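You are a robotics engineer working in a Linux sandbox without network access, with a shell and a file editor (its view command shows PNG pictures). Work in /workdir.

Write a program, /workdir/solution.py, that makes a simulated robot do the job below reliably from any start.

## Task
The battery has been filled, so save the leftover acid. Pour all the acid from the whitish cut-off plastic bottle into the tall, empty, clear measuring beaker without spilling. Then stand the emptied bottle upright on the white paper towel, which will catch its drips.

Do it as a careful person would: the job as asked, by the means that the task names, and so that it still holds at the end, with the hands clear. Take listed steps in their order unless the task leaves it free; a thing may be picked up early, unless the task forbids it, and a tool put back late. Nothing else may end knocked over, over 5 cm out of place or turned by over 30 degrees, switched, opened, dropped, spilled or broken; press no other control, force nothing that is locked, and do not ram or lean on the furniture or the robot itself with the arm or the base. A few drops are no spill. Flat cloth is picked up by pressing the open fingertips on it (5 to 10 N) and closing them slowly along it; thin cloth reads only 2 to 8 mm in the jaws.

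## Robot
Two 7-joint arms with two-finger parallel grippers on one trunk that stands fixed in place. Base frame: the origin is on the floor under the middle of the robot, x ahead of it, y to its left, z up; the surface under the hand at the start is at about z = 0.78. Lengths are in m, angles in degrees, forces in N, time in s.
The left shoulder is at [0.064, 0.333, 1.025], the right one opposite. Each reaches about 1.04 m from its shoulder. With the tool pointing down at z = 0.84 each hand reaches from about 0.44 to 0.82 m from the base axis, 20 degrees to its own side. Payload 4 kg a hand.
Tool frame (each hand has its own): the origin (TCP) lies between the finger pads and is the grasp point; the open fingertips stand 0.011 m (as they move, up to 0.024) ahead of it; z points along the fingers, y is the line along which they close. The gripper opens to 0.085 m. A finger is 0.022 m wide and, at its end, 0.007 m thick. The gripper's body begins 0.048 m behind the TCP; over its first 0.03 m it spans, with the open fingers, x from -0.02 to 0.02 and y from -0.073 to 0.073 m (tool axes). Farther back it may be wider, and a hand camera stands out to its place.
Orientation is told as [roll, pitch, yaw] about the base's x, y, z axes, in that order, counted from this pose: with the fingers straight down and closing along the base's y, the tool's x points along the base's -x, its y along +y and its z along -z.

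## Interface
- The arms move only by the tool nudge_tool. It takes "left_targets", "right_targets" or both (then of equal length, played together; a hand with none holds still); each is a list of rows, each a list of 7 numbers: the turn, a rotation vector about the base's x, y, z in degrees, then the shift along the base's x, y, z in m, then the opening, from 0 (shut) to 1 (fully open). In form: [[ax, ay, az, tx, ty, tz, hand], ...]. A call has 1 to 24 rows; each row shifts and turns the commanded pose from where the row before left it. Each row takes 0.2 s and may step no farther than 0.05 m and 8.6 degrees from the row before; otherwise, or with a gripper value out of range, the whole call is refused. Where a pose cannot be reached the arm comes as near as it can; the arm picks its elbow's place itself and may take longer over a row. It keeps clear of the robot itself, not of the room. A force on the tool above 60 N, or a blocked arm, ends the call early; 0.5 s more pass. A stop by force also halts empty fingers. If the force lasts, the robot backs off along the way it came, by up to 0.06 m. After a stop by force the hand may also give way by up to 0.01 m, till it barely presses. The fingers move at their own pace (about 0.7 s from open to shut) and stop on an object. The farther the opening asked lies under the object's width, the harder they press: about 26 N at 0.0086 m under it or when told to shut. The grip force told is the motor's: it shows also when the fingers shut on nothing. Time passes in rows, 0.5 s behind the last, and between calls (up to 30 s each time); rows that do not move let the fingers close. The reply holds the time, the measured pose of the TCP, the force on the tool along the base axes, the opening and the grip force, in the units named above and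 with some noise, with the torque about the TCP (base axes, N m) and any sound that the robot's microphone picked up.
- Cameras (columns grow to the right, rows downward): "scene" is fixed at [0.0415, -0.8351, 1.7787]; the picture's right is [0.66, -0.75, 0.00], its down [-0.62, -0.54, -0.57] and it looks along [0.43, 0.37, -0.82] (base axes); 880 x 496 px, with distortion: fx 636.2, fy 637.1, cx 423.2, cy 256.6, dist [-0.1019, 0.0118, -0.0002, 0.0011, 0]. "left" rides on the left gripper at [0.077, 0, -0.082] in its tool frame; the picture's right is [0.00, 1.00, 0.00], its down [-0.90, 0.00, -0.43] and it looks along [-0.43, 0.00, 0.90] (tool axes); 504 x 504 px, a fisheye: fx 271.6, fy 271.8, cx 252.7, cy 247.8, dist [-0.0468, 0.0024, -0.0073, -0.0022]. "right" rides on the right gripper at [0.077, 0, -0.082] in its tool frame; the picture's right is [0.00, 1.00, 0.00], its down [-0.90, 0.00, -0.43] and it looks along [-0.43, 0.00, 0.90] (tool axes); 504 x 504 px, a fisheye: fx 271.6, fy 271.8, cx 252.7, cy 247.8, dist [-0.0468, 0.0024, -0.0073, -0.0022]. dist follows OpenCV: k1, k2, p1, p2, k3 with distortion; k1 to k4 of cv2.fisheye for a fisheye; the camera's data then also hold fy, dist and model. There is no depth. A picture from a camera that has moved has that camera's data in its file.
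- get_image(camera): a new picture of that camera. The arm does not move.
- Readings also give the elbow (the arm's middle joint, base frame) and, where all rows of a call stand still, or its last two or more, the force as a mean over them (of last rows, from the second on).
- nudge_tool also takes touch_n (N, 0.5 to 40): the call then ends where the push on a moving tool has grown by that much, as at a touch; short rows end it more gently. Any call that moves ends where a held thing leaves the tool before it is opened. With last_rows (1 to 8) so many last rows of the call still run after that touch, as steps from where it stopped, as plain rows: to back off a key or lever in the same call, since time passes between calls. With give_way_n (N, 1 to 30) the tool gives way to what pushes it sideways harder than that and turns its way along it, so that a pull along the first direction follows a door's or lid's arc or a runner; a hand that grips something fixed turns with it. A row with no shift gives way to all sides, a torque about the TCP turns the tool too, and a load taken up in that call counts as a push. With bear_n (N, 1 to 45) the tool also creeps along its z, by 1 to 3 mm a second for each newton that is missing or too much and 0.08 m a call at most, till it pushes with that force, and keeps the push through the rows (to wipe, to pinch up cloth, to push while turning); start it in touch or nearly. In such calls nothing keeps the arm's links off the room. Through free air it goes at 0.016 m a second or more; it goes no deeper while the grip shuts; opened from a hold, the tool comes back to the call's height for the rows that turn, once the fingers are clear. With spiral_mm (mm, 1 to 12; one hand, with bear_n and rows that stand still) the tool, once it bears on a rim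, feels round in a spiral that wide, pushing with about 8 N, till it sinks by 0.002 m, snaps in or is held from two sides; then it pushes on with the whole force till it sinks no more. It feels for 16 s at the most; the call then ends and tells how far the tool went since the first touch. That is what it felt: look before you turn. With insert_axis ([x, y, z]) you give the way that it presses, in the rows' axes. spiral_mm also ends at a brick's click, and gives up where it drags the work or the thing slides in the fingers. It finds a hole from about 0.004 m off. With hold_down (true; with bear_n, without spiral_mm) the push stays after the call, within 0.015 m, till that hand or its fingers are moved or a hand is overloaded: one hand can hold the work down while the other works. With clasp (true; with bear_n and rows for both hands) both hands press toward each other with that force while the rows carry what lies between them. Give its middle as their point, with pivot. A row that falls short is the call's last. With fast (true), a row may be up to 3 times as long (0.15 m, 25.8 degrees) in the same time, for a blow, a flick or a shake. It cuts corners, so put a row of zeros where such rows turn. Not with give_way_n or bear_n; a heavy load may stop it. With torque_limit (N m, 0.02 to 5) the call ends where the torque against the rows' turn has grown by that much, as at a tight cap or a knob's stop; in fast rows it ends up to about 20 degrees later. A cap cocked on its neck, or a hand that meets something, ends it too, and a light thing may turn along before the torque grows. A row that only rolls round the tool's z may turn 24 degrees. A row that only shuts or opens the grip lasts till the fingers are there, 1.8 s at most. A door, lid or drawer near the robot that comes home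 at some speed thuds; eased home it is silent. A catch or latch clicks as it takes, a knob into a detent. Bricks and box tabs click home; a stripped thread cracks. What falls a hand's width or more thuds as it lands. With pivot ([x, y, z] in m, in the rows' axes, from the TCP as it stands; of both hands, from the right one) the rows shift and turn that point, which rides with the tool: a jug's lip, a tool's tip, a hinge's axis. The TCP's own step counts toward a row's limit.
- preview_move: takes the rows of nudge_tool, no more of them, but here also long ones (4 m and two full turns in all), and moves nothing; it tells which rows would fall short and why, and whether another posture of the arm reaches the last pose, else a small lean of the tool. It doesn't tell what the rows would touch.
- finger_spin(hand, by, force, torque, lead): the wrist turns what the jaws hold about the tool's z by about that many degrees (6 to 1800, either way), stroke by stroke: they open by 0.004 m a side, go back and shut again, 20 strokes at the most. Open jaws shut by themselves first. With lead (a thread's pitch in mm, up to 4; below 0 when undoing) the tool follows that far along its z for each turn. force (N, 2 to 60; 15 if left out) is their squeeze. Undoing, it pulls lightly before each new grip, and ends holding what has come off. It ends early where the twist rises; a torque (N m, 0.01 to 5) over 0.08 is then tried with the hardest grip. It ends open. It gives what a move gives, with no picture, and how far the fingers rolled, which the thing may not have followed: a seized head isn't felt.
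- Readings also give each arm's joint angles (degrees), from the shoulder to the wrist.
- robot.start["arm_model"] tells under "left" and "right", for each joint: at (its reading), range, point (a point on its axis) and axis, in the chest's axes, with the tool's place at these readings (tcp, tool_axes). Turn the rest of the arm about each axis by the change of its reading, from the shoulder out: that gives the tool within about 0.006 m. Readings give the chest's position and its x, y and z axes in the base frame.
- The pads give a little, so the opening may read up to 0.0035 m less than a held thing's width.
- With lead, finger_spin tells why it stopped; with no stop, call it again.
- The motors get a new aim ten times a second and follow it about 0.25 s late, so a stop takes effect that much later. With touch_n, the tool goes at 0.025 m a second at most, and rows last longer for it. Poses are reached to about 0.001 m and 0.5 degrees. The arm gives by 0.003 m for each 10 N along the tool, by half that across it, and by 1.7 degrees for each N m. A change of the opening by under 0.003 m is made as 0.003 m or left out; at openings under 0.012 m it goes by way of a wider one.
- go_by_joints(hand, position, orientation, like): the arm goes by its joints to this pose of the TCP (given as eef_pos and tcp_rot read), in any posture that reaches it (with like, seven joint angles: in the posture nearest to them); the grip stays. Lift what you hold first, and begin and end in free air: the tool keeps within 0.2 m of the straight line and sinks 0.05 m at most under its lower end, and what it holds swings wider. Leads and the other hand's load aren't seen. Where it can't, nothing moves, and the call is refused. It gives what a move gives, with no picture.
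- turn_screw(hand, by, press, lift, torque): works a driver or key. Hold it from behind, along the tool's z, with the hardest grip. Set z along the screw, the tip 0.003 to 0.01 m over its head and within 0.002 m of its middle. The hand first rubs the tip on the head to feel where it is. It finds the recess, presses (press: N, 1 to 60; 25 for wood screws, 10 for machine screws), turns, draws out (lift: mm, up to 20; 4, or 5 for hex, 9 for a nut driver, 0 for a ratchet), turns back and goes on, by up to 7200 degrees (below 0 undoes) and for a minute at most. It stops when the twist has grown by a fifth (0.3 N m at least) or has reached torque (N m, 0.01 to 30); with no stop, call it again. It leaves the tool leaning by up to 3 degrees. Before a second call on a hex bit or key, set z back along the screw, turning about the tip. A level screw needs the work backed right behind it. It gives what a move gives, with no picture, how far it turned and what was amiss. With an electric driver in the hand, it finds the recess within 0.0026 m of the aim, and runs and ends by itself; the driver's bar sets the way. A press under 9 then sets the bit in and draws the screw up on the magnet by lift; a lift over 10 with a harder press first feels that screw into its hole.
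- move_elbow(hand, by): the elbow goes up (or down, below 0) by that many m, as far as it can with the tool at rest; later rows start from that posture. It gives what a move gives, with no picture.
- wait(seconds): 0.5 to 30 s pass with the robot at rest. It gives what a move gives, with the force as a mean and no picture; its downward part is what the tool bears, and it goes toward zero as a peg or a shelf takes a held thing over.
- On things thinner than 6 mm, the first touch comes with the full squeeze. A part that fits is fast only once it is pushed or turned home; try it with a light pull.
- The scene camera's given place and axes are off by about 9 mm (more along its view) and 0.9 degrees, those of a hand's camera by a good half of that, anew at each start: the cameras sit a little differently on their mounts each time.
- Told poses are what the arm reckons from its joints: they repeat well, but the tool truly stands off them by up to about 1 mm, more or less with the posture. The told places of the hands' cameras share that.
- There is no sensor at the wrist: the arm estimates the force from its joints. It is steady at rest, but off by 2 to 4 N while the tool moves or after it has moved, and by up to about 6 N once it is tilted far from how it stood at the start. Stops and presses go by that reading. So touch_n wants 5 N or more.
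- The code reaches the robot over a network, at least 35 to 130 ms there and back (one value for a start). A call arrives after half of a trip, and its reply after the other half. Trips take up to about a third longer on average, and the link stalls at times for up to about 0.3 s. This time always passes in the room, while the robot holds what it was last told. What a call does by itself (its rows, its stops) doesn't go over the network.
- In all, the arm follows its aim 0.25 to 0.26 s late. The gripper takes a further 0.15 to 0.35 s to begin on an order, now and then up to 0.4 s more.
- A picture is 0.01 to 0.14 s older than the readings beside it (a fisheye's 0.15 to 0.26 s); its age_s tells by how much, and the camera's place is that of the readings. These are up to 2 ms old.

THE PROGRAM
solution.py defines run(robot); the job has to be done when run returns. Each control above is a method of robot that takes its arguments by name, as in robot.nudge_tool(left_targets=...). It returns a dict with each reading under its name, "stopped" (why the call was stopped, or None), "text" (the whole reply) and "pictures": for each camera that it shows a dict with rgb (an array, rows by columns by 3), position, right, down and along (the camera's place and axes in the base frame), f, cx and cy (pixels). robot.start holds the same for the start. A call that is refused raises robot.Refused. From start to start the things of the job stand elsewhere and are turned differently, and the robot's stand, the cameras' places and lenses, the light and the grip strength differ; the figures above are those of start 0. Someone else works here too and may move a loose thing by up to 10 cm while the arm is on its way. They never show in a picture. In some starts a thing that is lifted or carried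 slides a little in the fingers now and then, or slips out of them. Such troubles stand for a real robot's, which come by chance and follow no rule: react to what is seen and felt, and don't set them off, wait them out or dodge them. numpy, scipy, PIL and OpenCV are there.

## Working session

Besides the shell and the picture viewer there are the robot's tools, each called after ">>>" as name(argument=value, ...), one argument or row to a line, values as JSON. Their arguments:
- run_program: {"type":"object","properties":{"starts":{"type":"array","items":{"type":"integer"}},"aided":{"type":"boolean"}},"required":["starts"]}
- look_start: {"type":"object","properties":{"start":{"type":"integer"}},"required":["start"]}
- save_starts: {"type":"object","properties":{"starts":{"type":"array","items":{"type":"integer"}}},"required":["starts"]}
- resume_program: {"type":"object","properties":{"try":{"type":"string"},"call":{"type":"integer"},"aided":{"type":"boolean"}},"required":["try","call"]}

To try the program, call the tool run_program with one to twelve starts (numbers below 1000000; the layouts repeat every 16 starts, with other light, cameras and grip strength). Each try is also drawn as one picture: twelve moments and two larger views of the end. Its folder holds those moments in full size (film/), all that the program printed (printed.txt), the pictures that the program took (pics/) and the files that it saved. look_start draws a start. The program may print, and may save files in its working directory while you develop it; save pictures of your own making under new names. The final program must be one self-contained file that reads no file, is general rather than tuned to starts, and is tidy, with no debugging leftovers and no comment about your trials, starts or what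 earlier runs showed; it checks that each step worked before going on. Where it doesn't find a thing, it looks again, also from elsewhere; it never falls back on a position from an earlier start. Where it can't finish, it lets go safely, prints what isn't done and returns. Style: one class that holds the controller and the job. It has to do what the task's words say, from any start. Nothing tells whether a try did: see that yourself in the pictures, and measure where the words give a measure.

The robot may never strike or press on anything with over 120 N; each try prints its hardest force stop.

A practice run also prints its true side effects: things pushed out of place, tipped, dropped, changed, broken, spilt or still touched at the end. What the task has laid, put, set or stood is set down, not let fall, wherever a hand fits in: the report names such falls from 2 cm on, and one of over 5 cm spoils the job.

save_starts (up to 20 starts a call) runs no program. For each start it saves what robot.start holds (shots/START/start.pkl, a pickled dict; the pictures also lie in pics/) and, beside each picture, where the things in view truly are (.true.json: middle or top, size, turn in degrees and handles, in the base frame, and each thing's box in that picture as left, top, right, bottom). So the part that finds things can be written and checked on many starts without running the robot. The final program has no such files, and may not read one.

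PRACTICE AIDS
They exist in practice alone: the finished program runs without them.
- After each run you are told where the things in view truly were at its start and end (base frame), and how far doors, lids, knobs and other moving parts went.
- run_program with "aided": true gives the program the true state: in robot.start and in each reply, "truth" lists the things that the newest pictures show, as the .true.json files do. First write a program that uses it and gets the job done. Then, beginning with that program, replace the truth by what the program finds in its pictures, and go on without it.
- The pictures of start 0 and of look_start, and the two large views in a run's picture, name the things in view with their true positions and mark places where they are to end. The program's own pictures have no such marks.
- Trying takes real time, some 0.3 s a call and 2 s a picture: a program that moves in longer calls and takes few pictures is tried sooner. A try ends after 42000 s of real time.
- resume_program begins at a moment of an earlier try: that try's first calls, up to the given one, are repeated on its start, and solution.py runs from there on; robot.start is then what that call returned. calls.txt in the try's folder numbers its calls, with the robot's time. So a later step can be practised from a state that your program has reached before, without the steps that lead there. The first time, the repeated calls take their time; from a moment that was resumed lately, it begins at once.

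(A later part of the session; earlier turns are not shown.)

```bash
cd /workdir/dev; cat > collect.py <<'E'
import numpy as np, pickle
from scipy.spatial.transform import Rotation
np.set_printoptions(precision=4,suppress=True,linewidth=170)
UP=np.array([0,0,1.]); DOWN_POSE=np.diag([-1.,1,-1])
def turn(v): return Rotation.from_rotvec(v).as_matrix()
def turn_between(A,B): return Rotation.from_matrix(B@A.T).as_rotvec()
def level(h): return np.array([np.cos(np.radians(h)),np.sin(np.radians(h)),0])
def leaning(h,t=0): return Rotation.from_euler('yz',[t,h],degrees=True).as_matrix()
def aimed(h,dip): return leaning(h,dip)@np.array([[0,0,1.],[0,-1,0],[1,0,0]])
class Trouble(Exception): pass
LIP=np.array([0.049,0,0.125])
class Job:
    def __init__(s,robot):
        s.robot=robot; s.state=robot.start; s.grip={'left':1.,'right':1.}; s.table=0.78
        m=robot.start['arm_model']['right']; C=np.array(robot.start['chest axes']).T; c=np.array(robot.start['chest position'])
        s.at=np.radians(m['at']); s.lim=np.radians(m['range']); s.P=np.array(m['point'])@C.T+c; s.A=np.array(m['axis'])@C.T
        s.A/=np.linalg.norm(s.A,axis=1)[:,None]; s.tcp=C@np.array(m['tcp'])+c; s.R=C@np.array(m['tool_axes']).T
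        s.log=[]; s.th={}; s.note('start',robot.start)
    def note(s,tag,r):
        for t in r.get('truth') or []:
            o=s.th.get(t['name'])
            if o and np.linalg.norm(np.subtract(o['centre'],t['centre']))>0.004 and not ('bottle' in t['name'] and s.grip['right']<1): print('MOVED',tag,s.state['time_s'],t['name'],o['centre'],t['centre'],o.get('yaw'),t.get('yaw'))
            s.th[t['name']]=t
        for c,p in (r.get('pictures') or {}).items():
            s.log.append(dict(tag=tag,cam=c,pic=p,truth=dict(s.th),seen=[t['name'] for t in r.get('truth') or []],state={k:v for k,v in s.state.items() if k not in('pictures','truth')}))
    def look(s,tag,cam='right'):
        s.note(tag,s.robot.get_image(camera=cam))
        r=s.state
        print(tag,r['time_s'],r['right_eef_pos'],'w',r['right_grip_width'],r['right_finger_force'],'q',np.round(r['right_joint angles']),'elb',r['right_elbow'][2])
    def thing(s,n):
        t=[t for k,t in s.th.items() if n in k][0]; return np.r_[t['centre'][:2],s.table],t.get('yaw')
    def pose(s,h='right'):
        return np.array(s.state[h+'_eef_pos']),Rotation.from_euler('xyz',s.state[h+'_tcp_rot'],degrees=True).as_matrix()@DOWN_POSE
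    def rows(s,poses,h='right'):
        poses=[s.pose(h)]+list(poses)
        return [np.r_[np.degrees(turn_between(a[1],b[1])),b[0]-a[0],s.grip[h]].tolist() for a,b in zip(poses,poses[1:])]
    def send(s,poses,h='right',**kw):
        s.state=s.robot.nudge_tool(**{h+'_targets':s.rows(poses,h)},**kw)
        extra=[l for l in s.state['text'].split('\n') if not l.startswith(('time_s','left_','right_','chest','left joints allow','right joints allow'))]
        if extra or s.state['stopped']: print('  !!',s.state['time_s'],s.state['stopped'],extra)
    def glide(s,way,speed=0.15,rate=30,h='right'):
        way=[s.pose(h)]+list(way)
        w=[turn_between(a[1],b[1]) for a,b in zip(way,way[1:])]
        T=np.r_[0,np.cumsum([max(np.linalg.norm(b[0]-a[0])/speed,np.degrees(np.linalg.norm(v))/rate,1e-3) for a,b,v in zip(way,way[1:],w)])]
        def at(t):
            i=min(np.searchsorted(T,t,'right')-1,len(w)-1); f=(t-T[i])/(T[i+1]-T[i])
            return way[i][0]+f*(way[i+1][0]-way[i][0]),turn(f*w[i])@way[i][1]
        cuts=np.linspace(0,T[-1],int(np.ceil(T[-1]/4))+1)
        for t0,t1 in zip(cuts,cuts[1:]):
            n=int(np.ceil((t1-t0)/0.2))+2; k=np.arange(n); v=np.minimum(3,np.minimum(k+1,n-k))
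            ps=[at(t0+(t1-t0)*f) for f in np.cumsum(v)/v.sum()]
            s.send(ps+[ps[-1]]*(t1==cuts[-1]),h)
        e=np.linalg.norm(s.pose(h)[0]-way[-1][0]); a=np.degrees(np.linalg.norm(turn_between(s.pose(h)[1],way[-1][1])))
        if e>0.003 or a>1.2: print('  SHORT',e,a)
    def fk(s,q):
        R=np.eye(3); t=np.zeros(3); P=[];A=[]
        for p,a,r in zip(s.P,s.A,turn(s.A*(q-s.at)[:,None])):
            P.append(R@p+t); A.append(R@a); t=R@(p-r@p)+t; R=R@r
        return R@s.tcp+t,R@s.R,np.array(P),np.array(A)
    def strain(s,way):
        q=np.radians(s.state['right_joint angles']); way=[s.pose()]+list(way); worst=9
        for a,b in zip(way,way[1:]):
            w=turn_between(a[1],b[1]); n=int(max(np.linalg.norm(b[0]-a[0])/0.04,np.linalg.norm(w)/0.12))+1
            for f in np.arange(1,n+1)/n:
                p,R=a[0]+f*(b[0]-a[0]),turn(f*w)@a[1]
                for _ in range(3):
                    pp,RR,P,A=s.fk(q); e=np.r_[p-pp,0.3*turn_between(RR,R)]
                    J=np.r_[np.cross(A,pp-P).T,0.3*A.T]; q=q+J.T@np.linalg.solve(J@J.T+1e-4*np.eye(6),e)
                if np.linalg.norm(e)>0.003: return -99
                worst=min(worst,(q-s.lim[:,0]).min(),(s.lim[:,1]-q).min())
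        return np.degrees(worst)
    def ok(s,way):
        r=s.robot.preview_move(right_targets=s.rows(way))
        if 'fall short' in r['text'] and 'row' in r['text']: print('   preview',r['text'][:200]); return False
        return True
    def best(s,cands,tag):
        sc=[(min(s.strain(w),20)-c,k,w) for k,w,c in cands]; sc.sort(key=lambda x:-x[0])
        print('  plan',tag,[(k,round(v)) for v,k,w in sc])
        for v,k,w in sc:
            if v>-30 and s.ok(w): return k
    def hold(s,foot,RB):
        R=RB@s.held[1].T; return foot-R@s.held[0],R
    def pour_pose(s,K,h,t,back,high=None):
        RB=leaning(h,t)
        if high is None: high=max(0,0.044/np.tan(np.radians(t)))+0.011
        return s.hold(K-back*level(h)+UP*(0.12+high)-RB@LIP,RB)
    def side_way(s,B,h):
        R=aimed(h,15); G=B-0.012*level(h)+0.062*UP
        return [(B-0.06*level(h)+0.2*UP,aimed(h,50)),(G-0.11*R[:,2],R),(G-0.065*level(h),R),(G,R)]
    def jaws(s,width,n=1):
        s.grip['right']=min(1,width/0.085); s.send([s.pose()]*n)
    def squeeze(s):
        s.jaws(0.074); s.jaws(0.069); s.jaws(0.063,3)
    def run(s):
        p,R=s.pose('left'); S=np.array([0.06,0.33,0]); b=np.arctan2(p[1]-S[1],p[0]-S[0])
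        s.glide([(np.array([0.5,0.36,1.27]),turn(UP*(0.07-b))@R)],speed=0.22,rate=38,h='left')
        R=aimed(-135,90)
        s.state=s.robot.go_by_joints(hand='right',position=[0.40,-0.36,1.12],orientation=Rotation.from_matrix(R@DOWN_POSE).as_euler('xyz',degrees=True).tolist(),like=[0,8,0,85,0,87,-135])
        s.send([s.pose()]); s.look('s1'); s.look('s1','scene'); s.look('s1','left')
        s.glide([(np.array([0.42,-0.58,1.10]),aimed(-80,90))],0.22,38); s.look('s2')
        s.glide([(np.array([0.38,-0.46,1.06]),aimed(-100,50))],0.22,38); s.look('s3')
        for attempt in range(5):
            B,yaw=s.thing('cut-off'); h=yaw%180-180
            if -115<=h<=-60 and B[0]-0.42*level(h)[0]<0.64 and s.best([(h,s.side_way(B,h),0)],'side') is not None:
                way=s.side_way(B,h); moved=False
                for i in range(3):
                    s.glide([way[i]],0.18,35); s.look('side%d'%i)
                    if np.linalg.norm(s.thing('cut-off')[0]-B)>0.003: moved=True; break
                if moved: s.glide([way[0]]); continue
                s.glide([way[3]],0.05); s.squeeze(); s.look('grasped'); break
            else:
                R=aimed(h,90)
                s.glide([(B+0.2*UP,R)],0.2,38); s.look('top0')
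                if np.linalg.norm(s.thing('cut-off')[0]-B)>0.003: continue
                s.glide([(B+0.15*UP,R)]); s.look('top1')
                if np.linalg.norm(s.thing('cut-off')[0]-B)>0.003: continue
                s.glide([(B+0.095*UP,R)],0.05); s.squeeze(); s.look('topgrasp')
                R2=aimed(-85,90)
                s.glide([(B+0.101*UP,R)],0.03); s.glide([(B+0.101*UP,R2)],0.05,25); s.look('turned'); print(s.th['cut-off plastic bottle'])
                s.glide([(B+0.095*UP,R2)],0.02); s.jaws(0.085); s.glide([(B+0.2*UP,R2)],0.08); s.look('top2')
        B,yaw=s.thing('cut-off'); h=yaw%180-180; p,R=s.pose()
        s.held=(R.T@(B-p),R.T@leaning(h))
        s.glide([s.hold(B+0.015*UP,leaning(h))],0.04); s.look('lifted'); print(s.th['cut-off plastic bottle'])
        s.look('lifted','scene')
        K,_=s.thing('tall meas')
        def pw(K,hp): return [s.pour_pose(K,hp,28,0.10,0.045),s.pour_pose(K,hp,36,0),s.pour_pose(K,hp,70,0),s.pour_pose(K,hp,110,0)]
        hp=s.best([(hp,pw(K,hp),0.05*abs(hp-h)+max(0,K[0]-0.4*level(hp)[0]-0.55)*200) for hp in range(-130,-65,8)],'pour')
        for i in range(3):
            s.glide([pw(K,hp)[0]],0.07,14); s.look('aim'); s.look('aim','scene')
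            K2,_=s.thing('tall meas')
            if np.linalg.norm(K2-K)<0.003: break
            K=K2
        s.glide([pw(K,hp)[1]],0.05,10); s.look('pour36')
        a=36
        for b in (46,66,86,108):
            s.send([s.pour_pose(K,hp,t,0) for t in np.linspace(a,b,int(b-a)+1)[1:]]); a=b; s.look('pour%d'%b); print('   ',s.th['cut-off plastic bottle'])
        s.state=s.robot.wait(seconds=3); s.look('drained'); s.look('drained','left')
        s.glide([s.pour_pose(K,hp,t,0) for t in (90,70,55,45,36)],0.1,25); s.glide([pw(K,hp)[0]],0.1,20); s.look('aim2')
        T,_=s.thing('towel')
        def tw(ht): return [s.hold(T+0.02*UP,leaning(ht)),s.hold(T-0.09*level(ht),leaning(ht))]
        ht=s.best([(ht,tw(ht),0) for ht in range(-100,-15,10)],'place')
        s.glide([s.hold(T+0.02*UP,leaning(ht))],0.12,25); s.look('hover'); s.look('hover','scene'); s.look('hover','left'); print('   ',s.th['cut-off plastic bottle'])
        s.send([s.hold(T+z*UP,leaning(ht)) for z in np.linspace(0.018,-0.006,13)],touch_n=6)
        s.jaws(0.085); p,R=s.pose(); print(p,s.state['right_contact_force'])
        s.glide([(p-0.08*level(ht),R)],0.06); s.look('back')
        s.glide([(T-0.06*level(ht)+0.22*UP,aimed(ht,60))],0.18,35); s.look('end0')
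        s.glide([(T+0.25*UP,aimed(ht,90))],0.18,35); s.look('end1')
        s.glide([(K+0.07*level(90)+0.26*UP,aimed(-100,80))],0.2,35); s.look('end2')
def run(robot):
    j=Job(robot)
    try: j.run()
    finally: pickle.dump(j.log,open('log.pkl','wb'))
E
cp collect.py ../solution.py
```

```text
(no output)
```

>>> run_program(
  starts=[0,1,7,13],
  aided=true,
)

```text
start 0: the program crashed; ended at 0 s after 0 calls; force stops 0; side effects: none; picture: runs/004_start0/film.png
truly, at the start (base frame, m): cut-off plastic bottle middle [0.315, -0.398, 0.843], turned -115.0 degrees; tall measuring beaker middle [0.448, -0.739, 0.84], turned 118.0 degrees; white paper towel middle [0.38, -0.13, 0.781], its own corners [[0.318, -0.065, 0.783], [0.318, -0.195, 0.784], [0.442, -0.195, 0.78], [0.442, -0.066, 0.782]], 100% lying open; tarnished steel ruler middle [0.618, -0.5, 0.781], turned -91.0 degrees; white business card middle [0.568, -0.193, 0.78], turned 0.0 degrees
truly, at the end (base frame, m): cut-off plastic bottle middle [0.315, -0.398, 0.843], turned -115.0 degrees; tall measuring beaker middle [0.448, -0.739, 0.84], turned 118.0 degrees; white paper towel middle [0.38, -0.13, 0.781], its own corners [[0.318, -0.065, 0.783], [0.318, -0.195, 0.784], [0.442, -0.195, 0.78], [0.442, -0.066, 0.782]], 100% lying open; tarnished steel ruler middle [0.618, -0.5, 0.781], turned -91.0 degrees; white business card middle [0.568, -0.193, 0.78], turned 0.0 degrees
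Traceback (most recent call last):
  File "solution.py", line 151, in run
    try: j.run()
         ~~~~~^^
  File "solution.py", line 96, in run
    s.glide([(np.array([0.5,0.36,1.27]),turn(UP*(0.07-b))@R)],speed=0.22,rate=38,h='left')
    ~~~~~~~^^^^^^^^^^^^^^^^^^^^^^^^^^^^^^^^^^^^^^^^^^^^^^^^^^^^^^^^^^^^^^^^^^^^^^^^^^^^^^^
  File "solution.py", line 52, in glide
    s.send(ps+[ps[-1]]*(t1==cuts[-1]),h)
              ~~~~~~~~^^~~~~~~~~~~~~~
TypeError: can't multiply sequence by non-int of type 'numpy.bool'

start 1: the program crashed; ended at 0 s after 0 calls; force stops 0; side effects: none; picture: runs/004_start1/film.png
truly, at the start (base frame, m): cut-off plastic bottle middle [0.441, -0.401, 0.843], turned -80.0 degrees; tall measuring beaker middle [0.405, -0.596, 0.84], turned -117.0 degrees; white paper towel middle [0.38, -0.08, 0.781], its own corners [[0.318, -0.015, 0.783], [0.318, -0.145, 0.784], [0.442, -0.145, 0.78], [0.442, -0.016, 0.782]], 100% lying open; white business card middle [0.568, -0.143, 0.78], turned 0.0 degrees; blue T-handle wrench middle [0.664, -0.067, 0.786], turned -114.0 degrees; open motorcycle battery middle [0.711, -0.103, 0.824], turned -91.0 degrees; blue and yellow business card middle [0.568, -0.199, 0.78], turned 0.0 degrees
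truly, at the end (base frame, m): cut-off plastic bottle middle [0.441, -0.401, 0.843], turned -80.0 degrees; tall measuring beaker middle [0.405, -0.596, 0.84], turned -117.0 degrees; white paper towel middle [0.38, -0.08, 0.781], its own corners [[0.318, -0.015, 0.783], [0.318, -0.145, 0.784], [0.442, -0.145, 0.78], [0.442, -0.016, 0.782]], 100% lying open; white business card middle [0.568, -0.143, 0.78], turned 0.0 degrees; blue T-handle wrench middle [0.664, -0.067, 0.786], turned -114.0 degrees; open motorcycle battery middle [0.711, -0.103, 0.824], turned -91.0 degrees; blue and yellow business card middle [0.568, -0.199, 0.78], turned 0.0 degrees
Traceback (most recent call last):
  File "solution.py", line 151, in run
    try: j.run()
         ~~~~~^^
  File "solution.py", line 96, in run
    s.glide([(np.array([0.5,0.36,1.27]),turn(UP*(0.07-b))@R)],speed=0.22,rate=38,h='left')
    ~~~~~~~^^^^^^^^^^^^^^^^^^^^^^^^^^^^^^^^^^^^^^^^^^^^^^^^^^^^^^^^^^^^^^^^^^^^^^^^^^^^^^^
  File "solution.py", line 52, in glide
    s.send(ps+[ps[-1]]*(t1==cuts[-1]),h)
              ~~~~~~~~^^~~~~~~~~~~~~~
TypeError: can't multiply sequence by non-int of type 'numpy.bool'

start 7: the program crashed; ended at 0 s after 0 calls; force stops 0; side effects: none; picture: runs/004_start7/film.png
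truly, at the start (base frame, m): cut-off plastic bottle middle [0.295, -0.271, 0.843], turned 176.0 degrees; tall measuring beaker middle [0.242, -0.451, 0.84], turned 134.0 degrees; white paper towel middle [0.33, -0.08, 0.781], its own corners [[0.268, -0.015, 0.783], [0.268, -0.145, 0.784], [0.392, -0.145, 0.78], [0.392, -0.016, 0.782]], 100% lying open; blue T-handle wrench middle [0.614, -0.067, 0.786], turned -114.0 degrees; white business card middle [0.518, -0.143, 0.78], turned 0.0 degrees; open motorcycle battery middle [0.661, -0.103, 0.824], turned -91.0 degrees; blue and yellow business card middle [0.518, -0.199, 0.78], turned 0.0 degrees; tarnished steel ruler middle [0.568, -0.45, 0.781], turned -91.0 degrees; voltmeter clip middle [0.572, -0.62, 0.785], turned 5.0 degrees
truly, at the end (base frame, m): cut-off plastic bottle middle [0.295, -0.271, 0.843], turned 176.0 degrees; tall measuring beaker middle [0.242, -0.451, 0.84], turned 134.0 degrees; white paper towel middle [0.33, -0.08, 0.781], its own corners [[0.268, -0.015, 0.783], [0.268, -0.145, 0.784], [0.392, -0.145, 0.78], [0.392, -0.016, 0.782]], 100% lying open; blue T-handle wrench middle [0.614, -0.067, 0.786], turned -114.0 degrees; white business card middle [0.518, -0.143, 0.78], turned 0.0 degrees; open motorcycle battery middle [0.661, -0.103, 0.824], turned -91.0 degrees; blue and yellow business card middle [0.518, -0.199, 0.78], turned 0.0 degrees; tarnished steel ruler middle [0.568, -0.45, 0.781], turned -91.0 degrees; voltmeter clip middle [0.572, -0.62, 0.785], turned 5.0 degrees
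Traceback (most recent call last):
  File "solution.py", line 151, in run
    try: j.run()
         ~~~~~^^
  File "solution.py", line 96, in run
    s.glide([(np.array([0.5,0.36,1.27]),turn(UP*(0.07-b))@R)],speed=0.22,rate=38,h='left')
    ~~~~~~~^^^^^^^^^^^^^^^^^^^^^^^^^^^^^^^^^^^^^^^^^^^^^^^^^^^^^^^^^^^^^^^^^^^^^^^^^^^^^^^
  File "solution.py", line 52, in glide
    s.send(ps+[ps[-1]]*(t1==cuts[-1]),h)
              ~~~~~~~~^^~~~~~~~~~~~~~
TypeError: can't multiply sequence by non-int of type 'numpy.bool'

start 13: the program crashed; ended at 0 s after 0 calls; force stops 0; side effects: none; picture: runs/004_start13/film.png
truly, at the start (base frame, m): cut-off plastic bottle middle [0.411, -0.394, 0.843], turned 82.0 degrees; tall measuring beaker middle [0.288, -0.459, 0.84], turned 172.0 degrees; white paper towel middle [0.38, -0.18, 0.781], its own corners [[0.318, -0.115, 0.783], [0.318, -0.245, 0.784], [0.442, -0.245, 0.78], [0.442, -0.116, 0.782]], 100% lying open
truly, at the end (base frame, m): cut-off plastic bottle middle [0.411, -0.394, 0.843], turned 82.0 degrees; tall measuring beaker middle [0.288, -0.459, 0.84], turned 172.0 degrees; white paper towel middle [0.38, -0.18, 0.781], its own corners [[0.318, -0.115, 0.783], [0.318, -0.245, 0.784], [0.442, -0.245, 0.78], [0.442, -0.116, 0.782]], 100% lying open
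Traceback (most recent call last):
  File "solution.py", line 151, in run
    try: j.run()
         ~~~~~^^
  File "solution.py", line 96, in run
    s.glide([(np.array([0.5,0.36,1.27]),turn(UP*(0.07-b))@R)],speed=0.22,rate=38,h='left')
    ~~~~~~~^^^^^^^^^^^^^^^^^^^^^^^^^^^^^^^^^^^^^^^^^^^^^^^^^^^^^^^^^^^^^^^^^^^^^^^^^^^^^^^
  File "solution.py", line 52, in glide
    s.send(ps+[ps[-1]]*(t1==cuts[-1]),h)
              ~~~~~~~~^^~~~~~~~~~~~~~
TypeError: can't multiply sequence by non-int of type 'numpy.bool'
```

```bash
cd /workdir/dev; sed -i 's/\*(t1==cuts\[-1\])/*int(t1==cuts[-1])/' collect.py; cp collect.py ../solution.py
```

```text
(no output)
```

>>> run_program(
  starts=[7,13],
  aided=true,
)

```text
start 7: the program ran to its end; ended at 107 s after 76 calls; force stops 0; side effects: none; picture: runs/005_start7/film.png
truly, at the start (base frame, m): cut-off plastic bottle middle [0.295, -0.271, 0.843], turned 176.0 degrees; tall measuring beaker middle [0.242, -0.451, 0.84], turned 134.0 degrees; white paper towel middle [0.33, -0.08, 0.781], its own corners [[0.268, -0.015, 0.783], [0.268, -0.145, 0.784], [0.392, -0.145, 0.78], [0.392, -0.016, 0.782]], 100% lying open; blue T-handle wrench middle [0.614, -0.067, 0.786], turned -114.0 degrees; white business card middle [0.518, -0.143, 0.78], turned 0.0 degrees; open motorcycle battery middle [0.661, -0.103, 0.824], turned -91.0 degrees; blue and yellow business card middle [0.518, -0.199, 0.78], turned 0.0 degrees; tarnished steel ruler middle [0.568, -0.45, 0.781], turned -91.0 degrees; voltmeter clip middle [0.572, -0.62, 0.785], turned 5.0 degrees
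truly, at the end (base frame, m): cut-off plastic bottle middle [0.331, -0.08, 0.843], turned 131.0 degrees; tall measuring beaker middle [0.242, -0.451, 0.84], turned 134.0 degrees; white paper towel middle [0.33, -0.08, 0.781], its own corners [[0.268, -0.015, 0.783], [0.268, -0.145, 0.784], [0.392, -0.145, 0.781], [0.392, -0.016, 0.782]], 100% lying open; blue and yellow business card middle [0.518, -0.199, 0.78], turned 0.0 degrees; tarnished steel ruler middle [0.568, -0.45, 0.781], turned -91.0 degrees; white business card middle [0.518, -0.143, 0.78], turned 0.0 degrees
truly, parts that move: wide syringe plunger slides from 0 (shut) to 42 (open) mm: -0 at the start, -0 to -0 on the way, -0 at the end; voltmeter clip jaw turns from 0 (shut) to 27 (open) degrees: -0 at the start, -0 to -0 on the way, -0 at the end; voltmeter dial turns from 0 (shut) to 55 (open) degrees: 0 at the start, 0 to 0 on the way, 0 at the end; fan switch turns from -12 (shut) to 12 (open) degrees: -12 at the start, -12 to -12 on the way, -12 at the end; tweezers arm turns from 0 (shut) to 5 (open) degrees: -0 at the start, -0 to -0 on the way, -0 at the end
0 -90.0
MOVED aim2 87.8 rubber cell cap [0.718, -0.266, 0.784] [0.72, -0.252, 0.784] -90.0 -90.0
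MOVED aim2 87.8 rubber cell cap [0.72, -0.252, 0.784] [0.725, -0.231, 0.784] -90.0 -90.0
aim2 87.8 [0.3156, -0.2839, 0.919] w 0.0676 17.1 q [  53.   35.   25.  108.   14.   78. -149.] elb 1.368
  plan place [(-50, 18), (-40, 16), (-60, 14), (-30, 10), (-70, 5), (-20, 2), (-80, -4), (-90, -15), (-100, -32)]
MOVED hover 92.0 rubber cell cap [0.725, -0.231, 0.784] [0.72, -0.252, 0.784] -90.0 -90.0
MOVED hover 92.0 rubber cell cap [0.72, -0.252, 0.784] [0.718, -0.266, 0.784] -90.0 -90.0
hover 92.0 [0.3233, -0.0709, 0.8625] w 0.0676 17.6 q [  91.   61.   14.   96.   39.   84. -155.] elb 1.225
MOVED hover 92.0 rubber cell cap [0.718, -0.266, 0.784] [0.725, -0.231, 0.784] -90.0 -90.0
MOVED hover 92.0 rubber cell cap [0.725, -0.231, 0.784] [0.72, -0.252, 0.784] -90.0 -90.0
MOVED hover 92.0 rubber cell cap [0.72, -0.252, 0.784] [0.718, -0.266, 0.784] -90.0 -90.0
hover 92.0 [0.3233, -0.0709, 0.8625] w 0.0676 17.6 q [  91.   61.   14.   96.   39.   84. -155.] elb 1.225
MOVED hover 92.0 rubber cell cap [0.718, -0.266, 0.784] [0.725, -0.231, 0.784] -90.0 -90.0
MOVED hover 92.0 rubber cell cap [0.725, -0.231, 0.784] [0.72, -0.252, 0.784] -90.0 -90.0
MOVED hover 92.0 rubber cell cap [0.72, -0.252, 0.784] [0.718, -0.266, 0.784] -90.0 -90.0
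hover 92.0 [0.3233, -0.0709, 0.8625] w 0.0676 17.6 q [  91.   61.   14.   96.   39.   84. -155.] elb 1.225
    {'name': 'cut-off plastic bottle', 'centre': [0.331, -0.08, 0.863], 'size': [0.098, 0.072, 0.125], 'yaw': 130.0, 'tilt': 0, 'foot_top_z': [0.8, 0.926]}
  !! 95.5 stopped in row 13 (right hand): the force on the tool changed by as much as was asked; the commanded pose now lies on the row's line, as far along as the tool got ["stopped in row 13 (right hand): the force on the tool changed by as much as was asked; the commanded pose now lies on the row's line, as far along as the tool got"]
[ 0.3222 -0.0711  0.8429] [1.0, 0.9, -0.4]
MOVED back 99.2 cut-off plastic bottle [0.331, -0.08, 0.863] [0.331, -0.08, 0.843] 130.0 131.0
back 99.2 [0.2707, -0.0092, 0.8429] w 0.0853 0.1 q [  95.   67.   12.   82.   34.   94. -152.] elb 1.188
end0 101.9 [0.2926, -0.0341, 0.9997] w 0.0853 0.1 q [  77.   22.    7.   96.   24.   79. -128.] elb 1.415
end1 104.2 [0.3297, -0.0795, 1.0304] w 0.0853 0.0 q [ 51.   9.  10.  99.  -2.  71. -90.] elb 1.4401
end2 107.1 [0.2414, -0.3814, 1.0397] w 0.0853 0.0 q [  34.  -18.   23.  122.   16.   79. -116.] elb 1.4261

start 13: the program ran to its end; ended at 96 s after 60 calls; force stops 0; side effects: none; picture: runs/005_start13/film.png
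truly, at the start (base frame, m): cut-off plastic bottle middle [0.411, -0.394, 0.843], turned 82.0 degrees; tall measuring beaker middle [0.288, -0.459, 0.84], turned 172.0 degrees; white paper towel middle [0.38, -0.18, 0.781], its own corners [[0.318, -0.115, 0.783], [0.318, -0.245, 0.784], [0.442, -0.245, 0.78], [0.442, -0.116, 0.782]], 100% lying open
truly, at the end (base frame, m): cut-off plastic bottle middle [0.381, -0.18, 0.843], turned 107.0 degrees; tall measuring beaker middle [0.288, -0.459, 0.84], turned 172.0 degrees; white paper towel middle [0.38, -0.18, 0.781], its own corners [[0.319, -0.115, 0.783], [0.318, -0.244, 0.784], [0.442, -0.246, 0.78], [0.443, -0.116, 0.782]], 100% lying open; blue and yellow business card middle [0.568, -0.299, 0.78], turned 0.0 degrees; white business card middle [0.568, -0.243, 0.78], turned 0.0 degrees; tarnished steel ruler middle [0.618, -0.55, 0.781], turned -91.0 degrees
truly, parts that move: voltmeter clip jaw turns from 0 (shut) to 27 (open) degrees: -0 at the start, -0 to -0 on the way, -0 at the end; wide syringe plunger slides from 0 (shut) to 42 (open) mm: -0 at the start, -0 to -0 on the way, -0 at the end
0.784] [0.788, -0.303, 0.784] -90.0 -90.0
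MOVED hover 80.8 rubber cell cap [0.788, -0.303, 0.784] [0.77, -0.352, 0.784] -90.0 -90.0
MOVED hover 80.8 rubber cell cap [0.77, -0.352, 0.784] [0.768, -0.366, 0.784] -90.0 -90.0
hover 80.8 [0.3751, -0.1688, 0.8617] w 0.068 16.8 q [  67.   61.    5.   96.   42.   89. -162.] elb 1.2291
MOVED hover 80.8 rubber cell cap [0.768, -0.366, 0.784] [0.779, -0.317, 0.784] -90.0 -90.0
MOVED hover 80.8 rubber cell cap [0.779, -0.317, 0.784] [0.775, -0.331, 0.784] -90.0 -90.0
MOVED hover 80.8 rubber cell cap [0.775, -0.331, 0.784] [0.788, -0.303, 0.784] -90.0 -90.0
MOVED hover 80.8 rubber cell cap [0.788, -0.303, 0.784] [0.77, -0.352, 0.784] -90.0 -90.0
MOVED hover 80.8 rubber cell cap [0.77, -0.352, 0.784] [0.768, -0.366, 0.784] -90.0 -90.0
hover 80.8 [0.3751, -0.1688, 0.8617] w 0.068 16.8 q [  67.   61.    5.   96.   42.   89. -162.] elb 1.2291
MOVED hover 80.8 rubber cell cap [0.768, -0.366, 0.784] [0.779, -0.317, 0.784] -90.0 -90.0
MOVED hover 80.8 rubber cell cap [0.779, -0.317, 0.784] [0.775, -0.331, 0.784] -90.0 -90.0
MOVED hover 80.8 rubber cell cap [0.775, -0.331, 0.784] [0.788, -0.303, 0.784] -90.0 -90.0
MOVED hover 80.8 rubber cell cap [0.788, -0.303, 0.784] [0.77, -0.352, 0.784] -90.0 -90.0
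MOVED hover 80.8 rubber cell cap [0.77, -0.352, 0.784] [0.768, -0.366, 0.784] -90.0 -90.0
hover 80.8 [0.3751, -0.1688, 0.8617] w 0.068 16.8 q [  67.   61.    5.   96.   42.   89. -162.] elb 1.2291
    {'name': 'cut-off plastic bottle', 'centre': [0.38, -0.181, 0.862], 'size': [0.098, 0.072, 0.125], 'yaw': 110.0, 'tilt': 0, 'foot_top_z': [0.799, 0.925]}
  !! 84.3 stopped in row 13 (right hand): the force on the tool changed by as much as was asked; the commanded pose now lies on the row's line, as far along as the tool got ["stopped in row 13 (right hand): the force on the tool changed by as much as was asked; the commanded pose now lies on the row's line, as far along as the tool got"]
[ 0.3756 -0.1687  0.8431] [-0.4, 0.3, 0.3]
MOVED back 88.3 cut-off plastic bottle [0.38, -0.181, 0.862] [0.381, -0.18, 0.843] 110.0 107.0
back 88.3 [0.3488, -0.0933, 0.8429] w 0.0852 0.0 q [  74.   67.    7.   82.   35.   97. -156.] elb 1.189
end0 91.0 [0.3587, -0.1235, 1.0003] w 0.0852 0.1 q [  56.   21.    1.   97.   24.   81. -133.] elb 1.417
end1 93.3 [0.3802, -0.1801, 1.0304] w 0.0852 0.0 q [ 30.   7.   6. 102.  -0.  71. -94.] elb 1.4421
end2 95.9 [0.2876, -0.3886, 1.0396] w 0.0852 0.1 q [  17.   -9.   16.  117.   12.   75. -105.] elb 1.4399
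```

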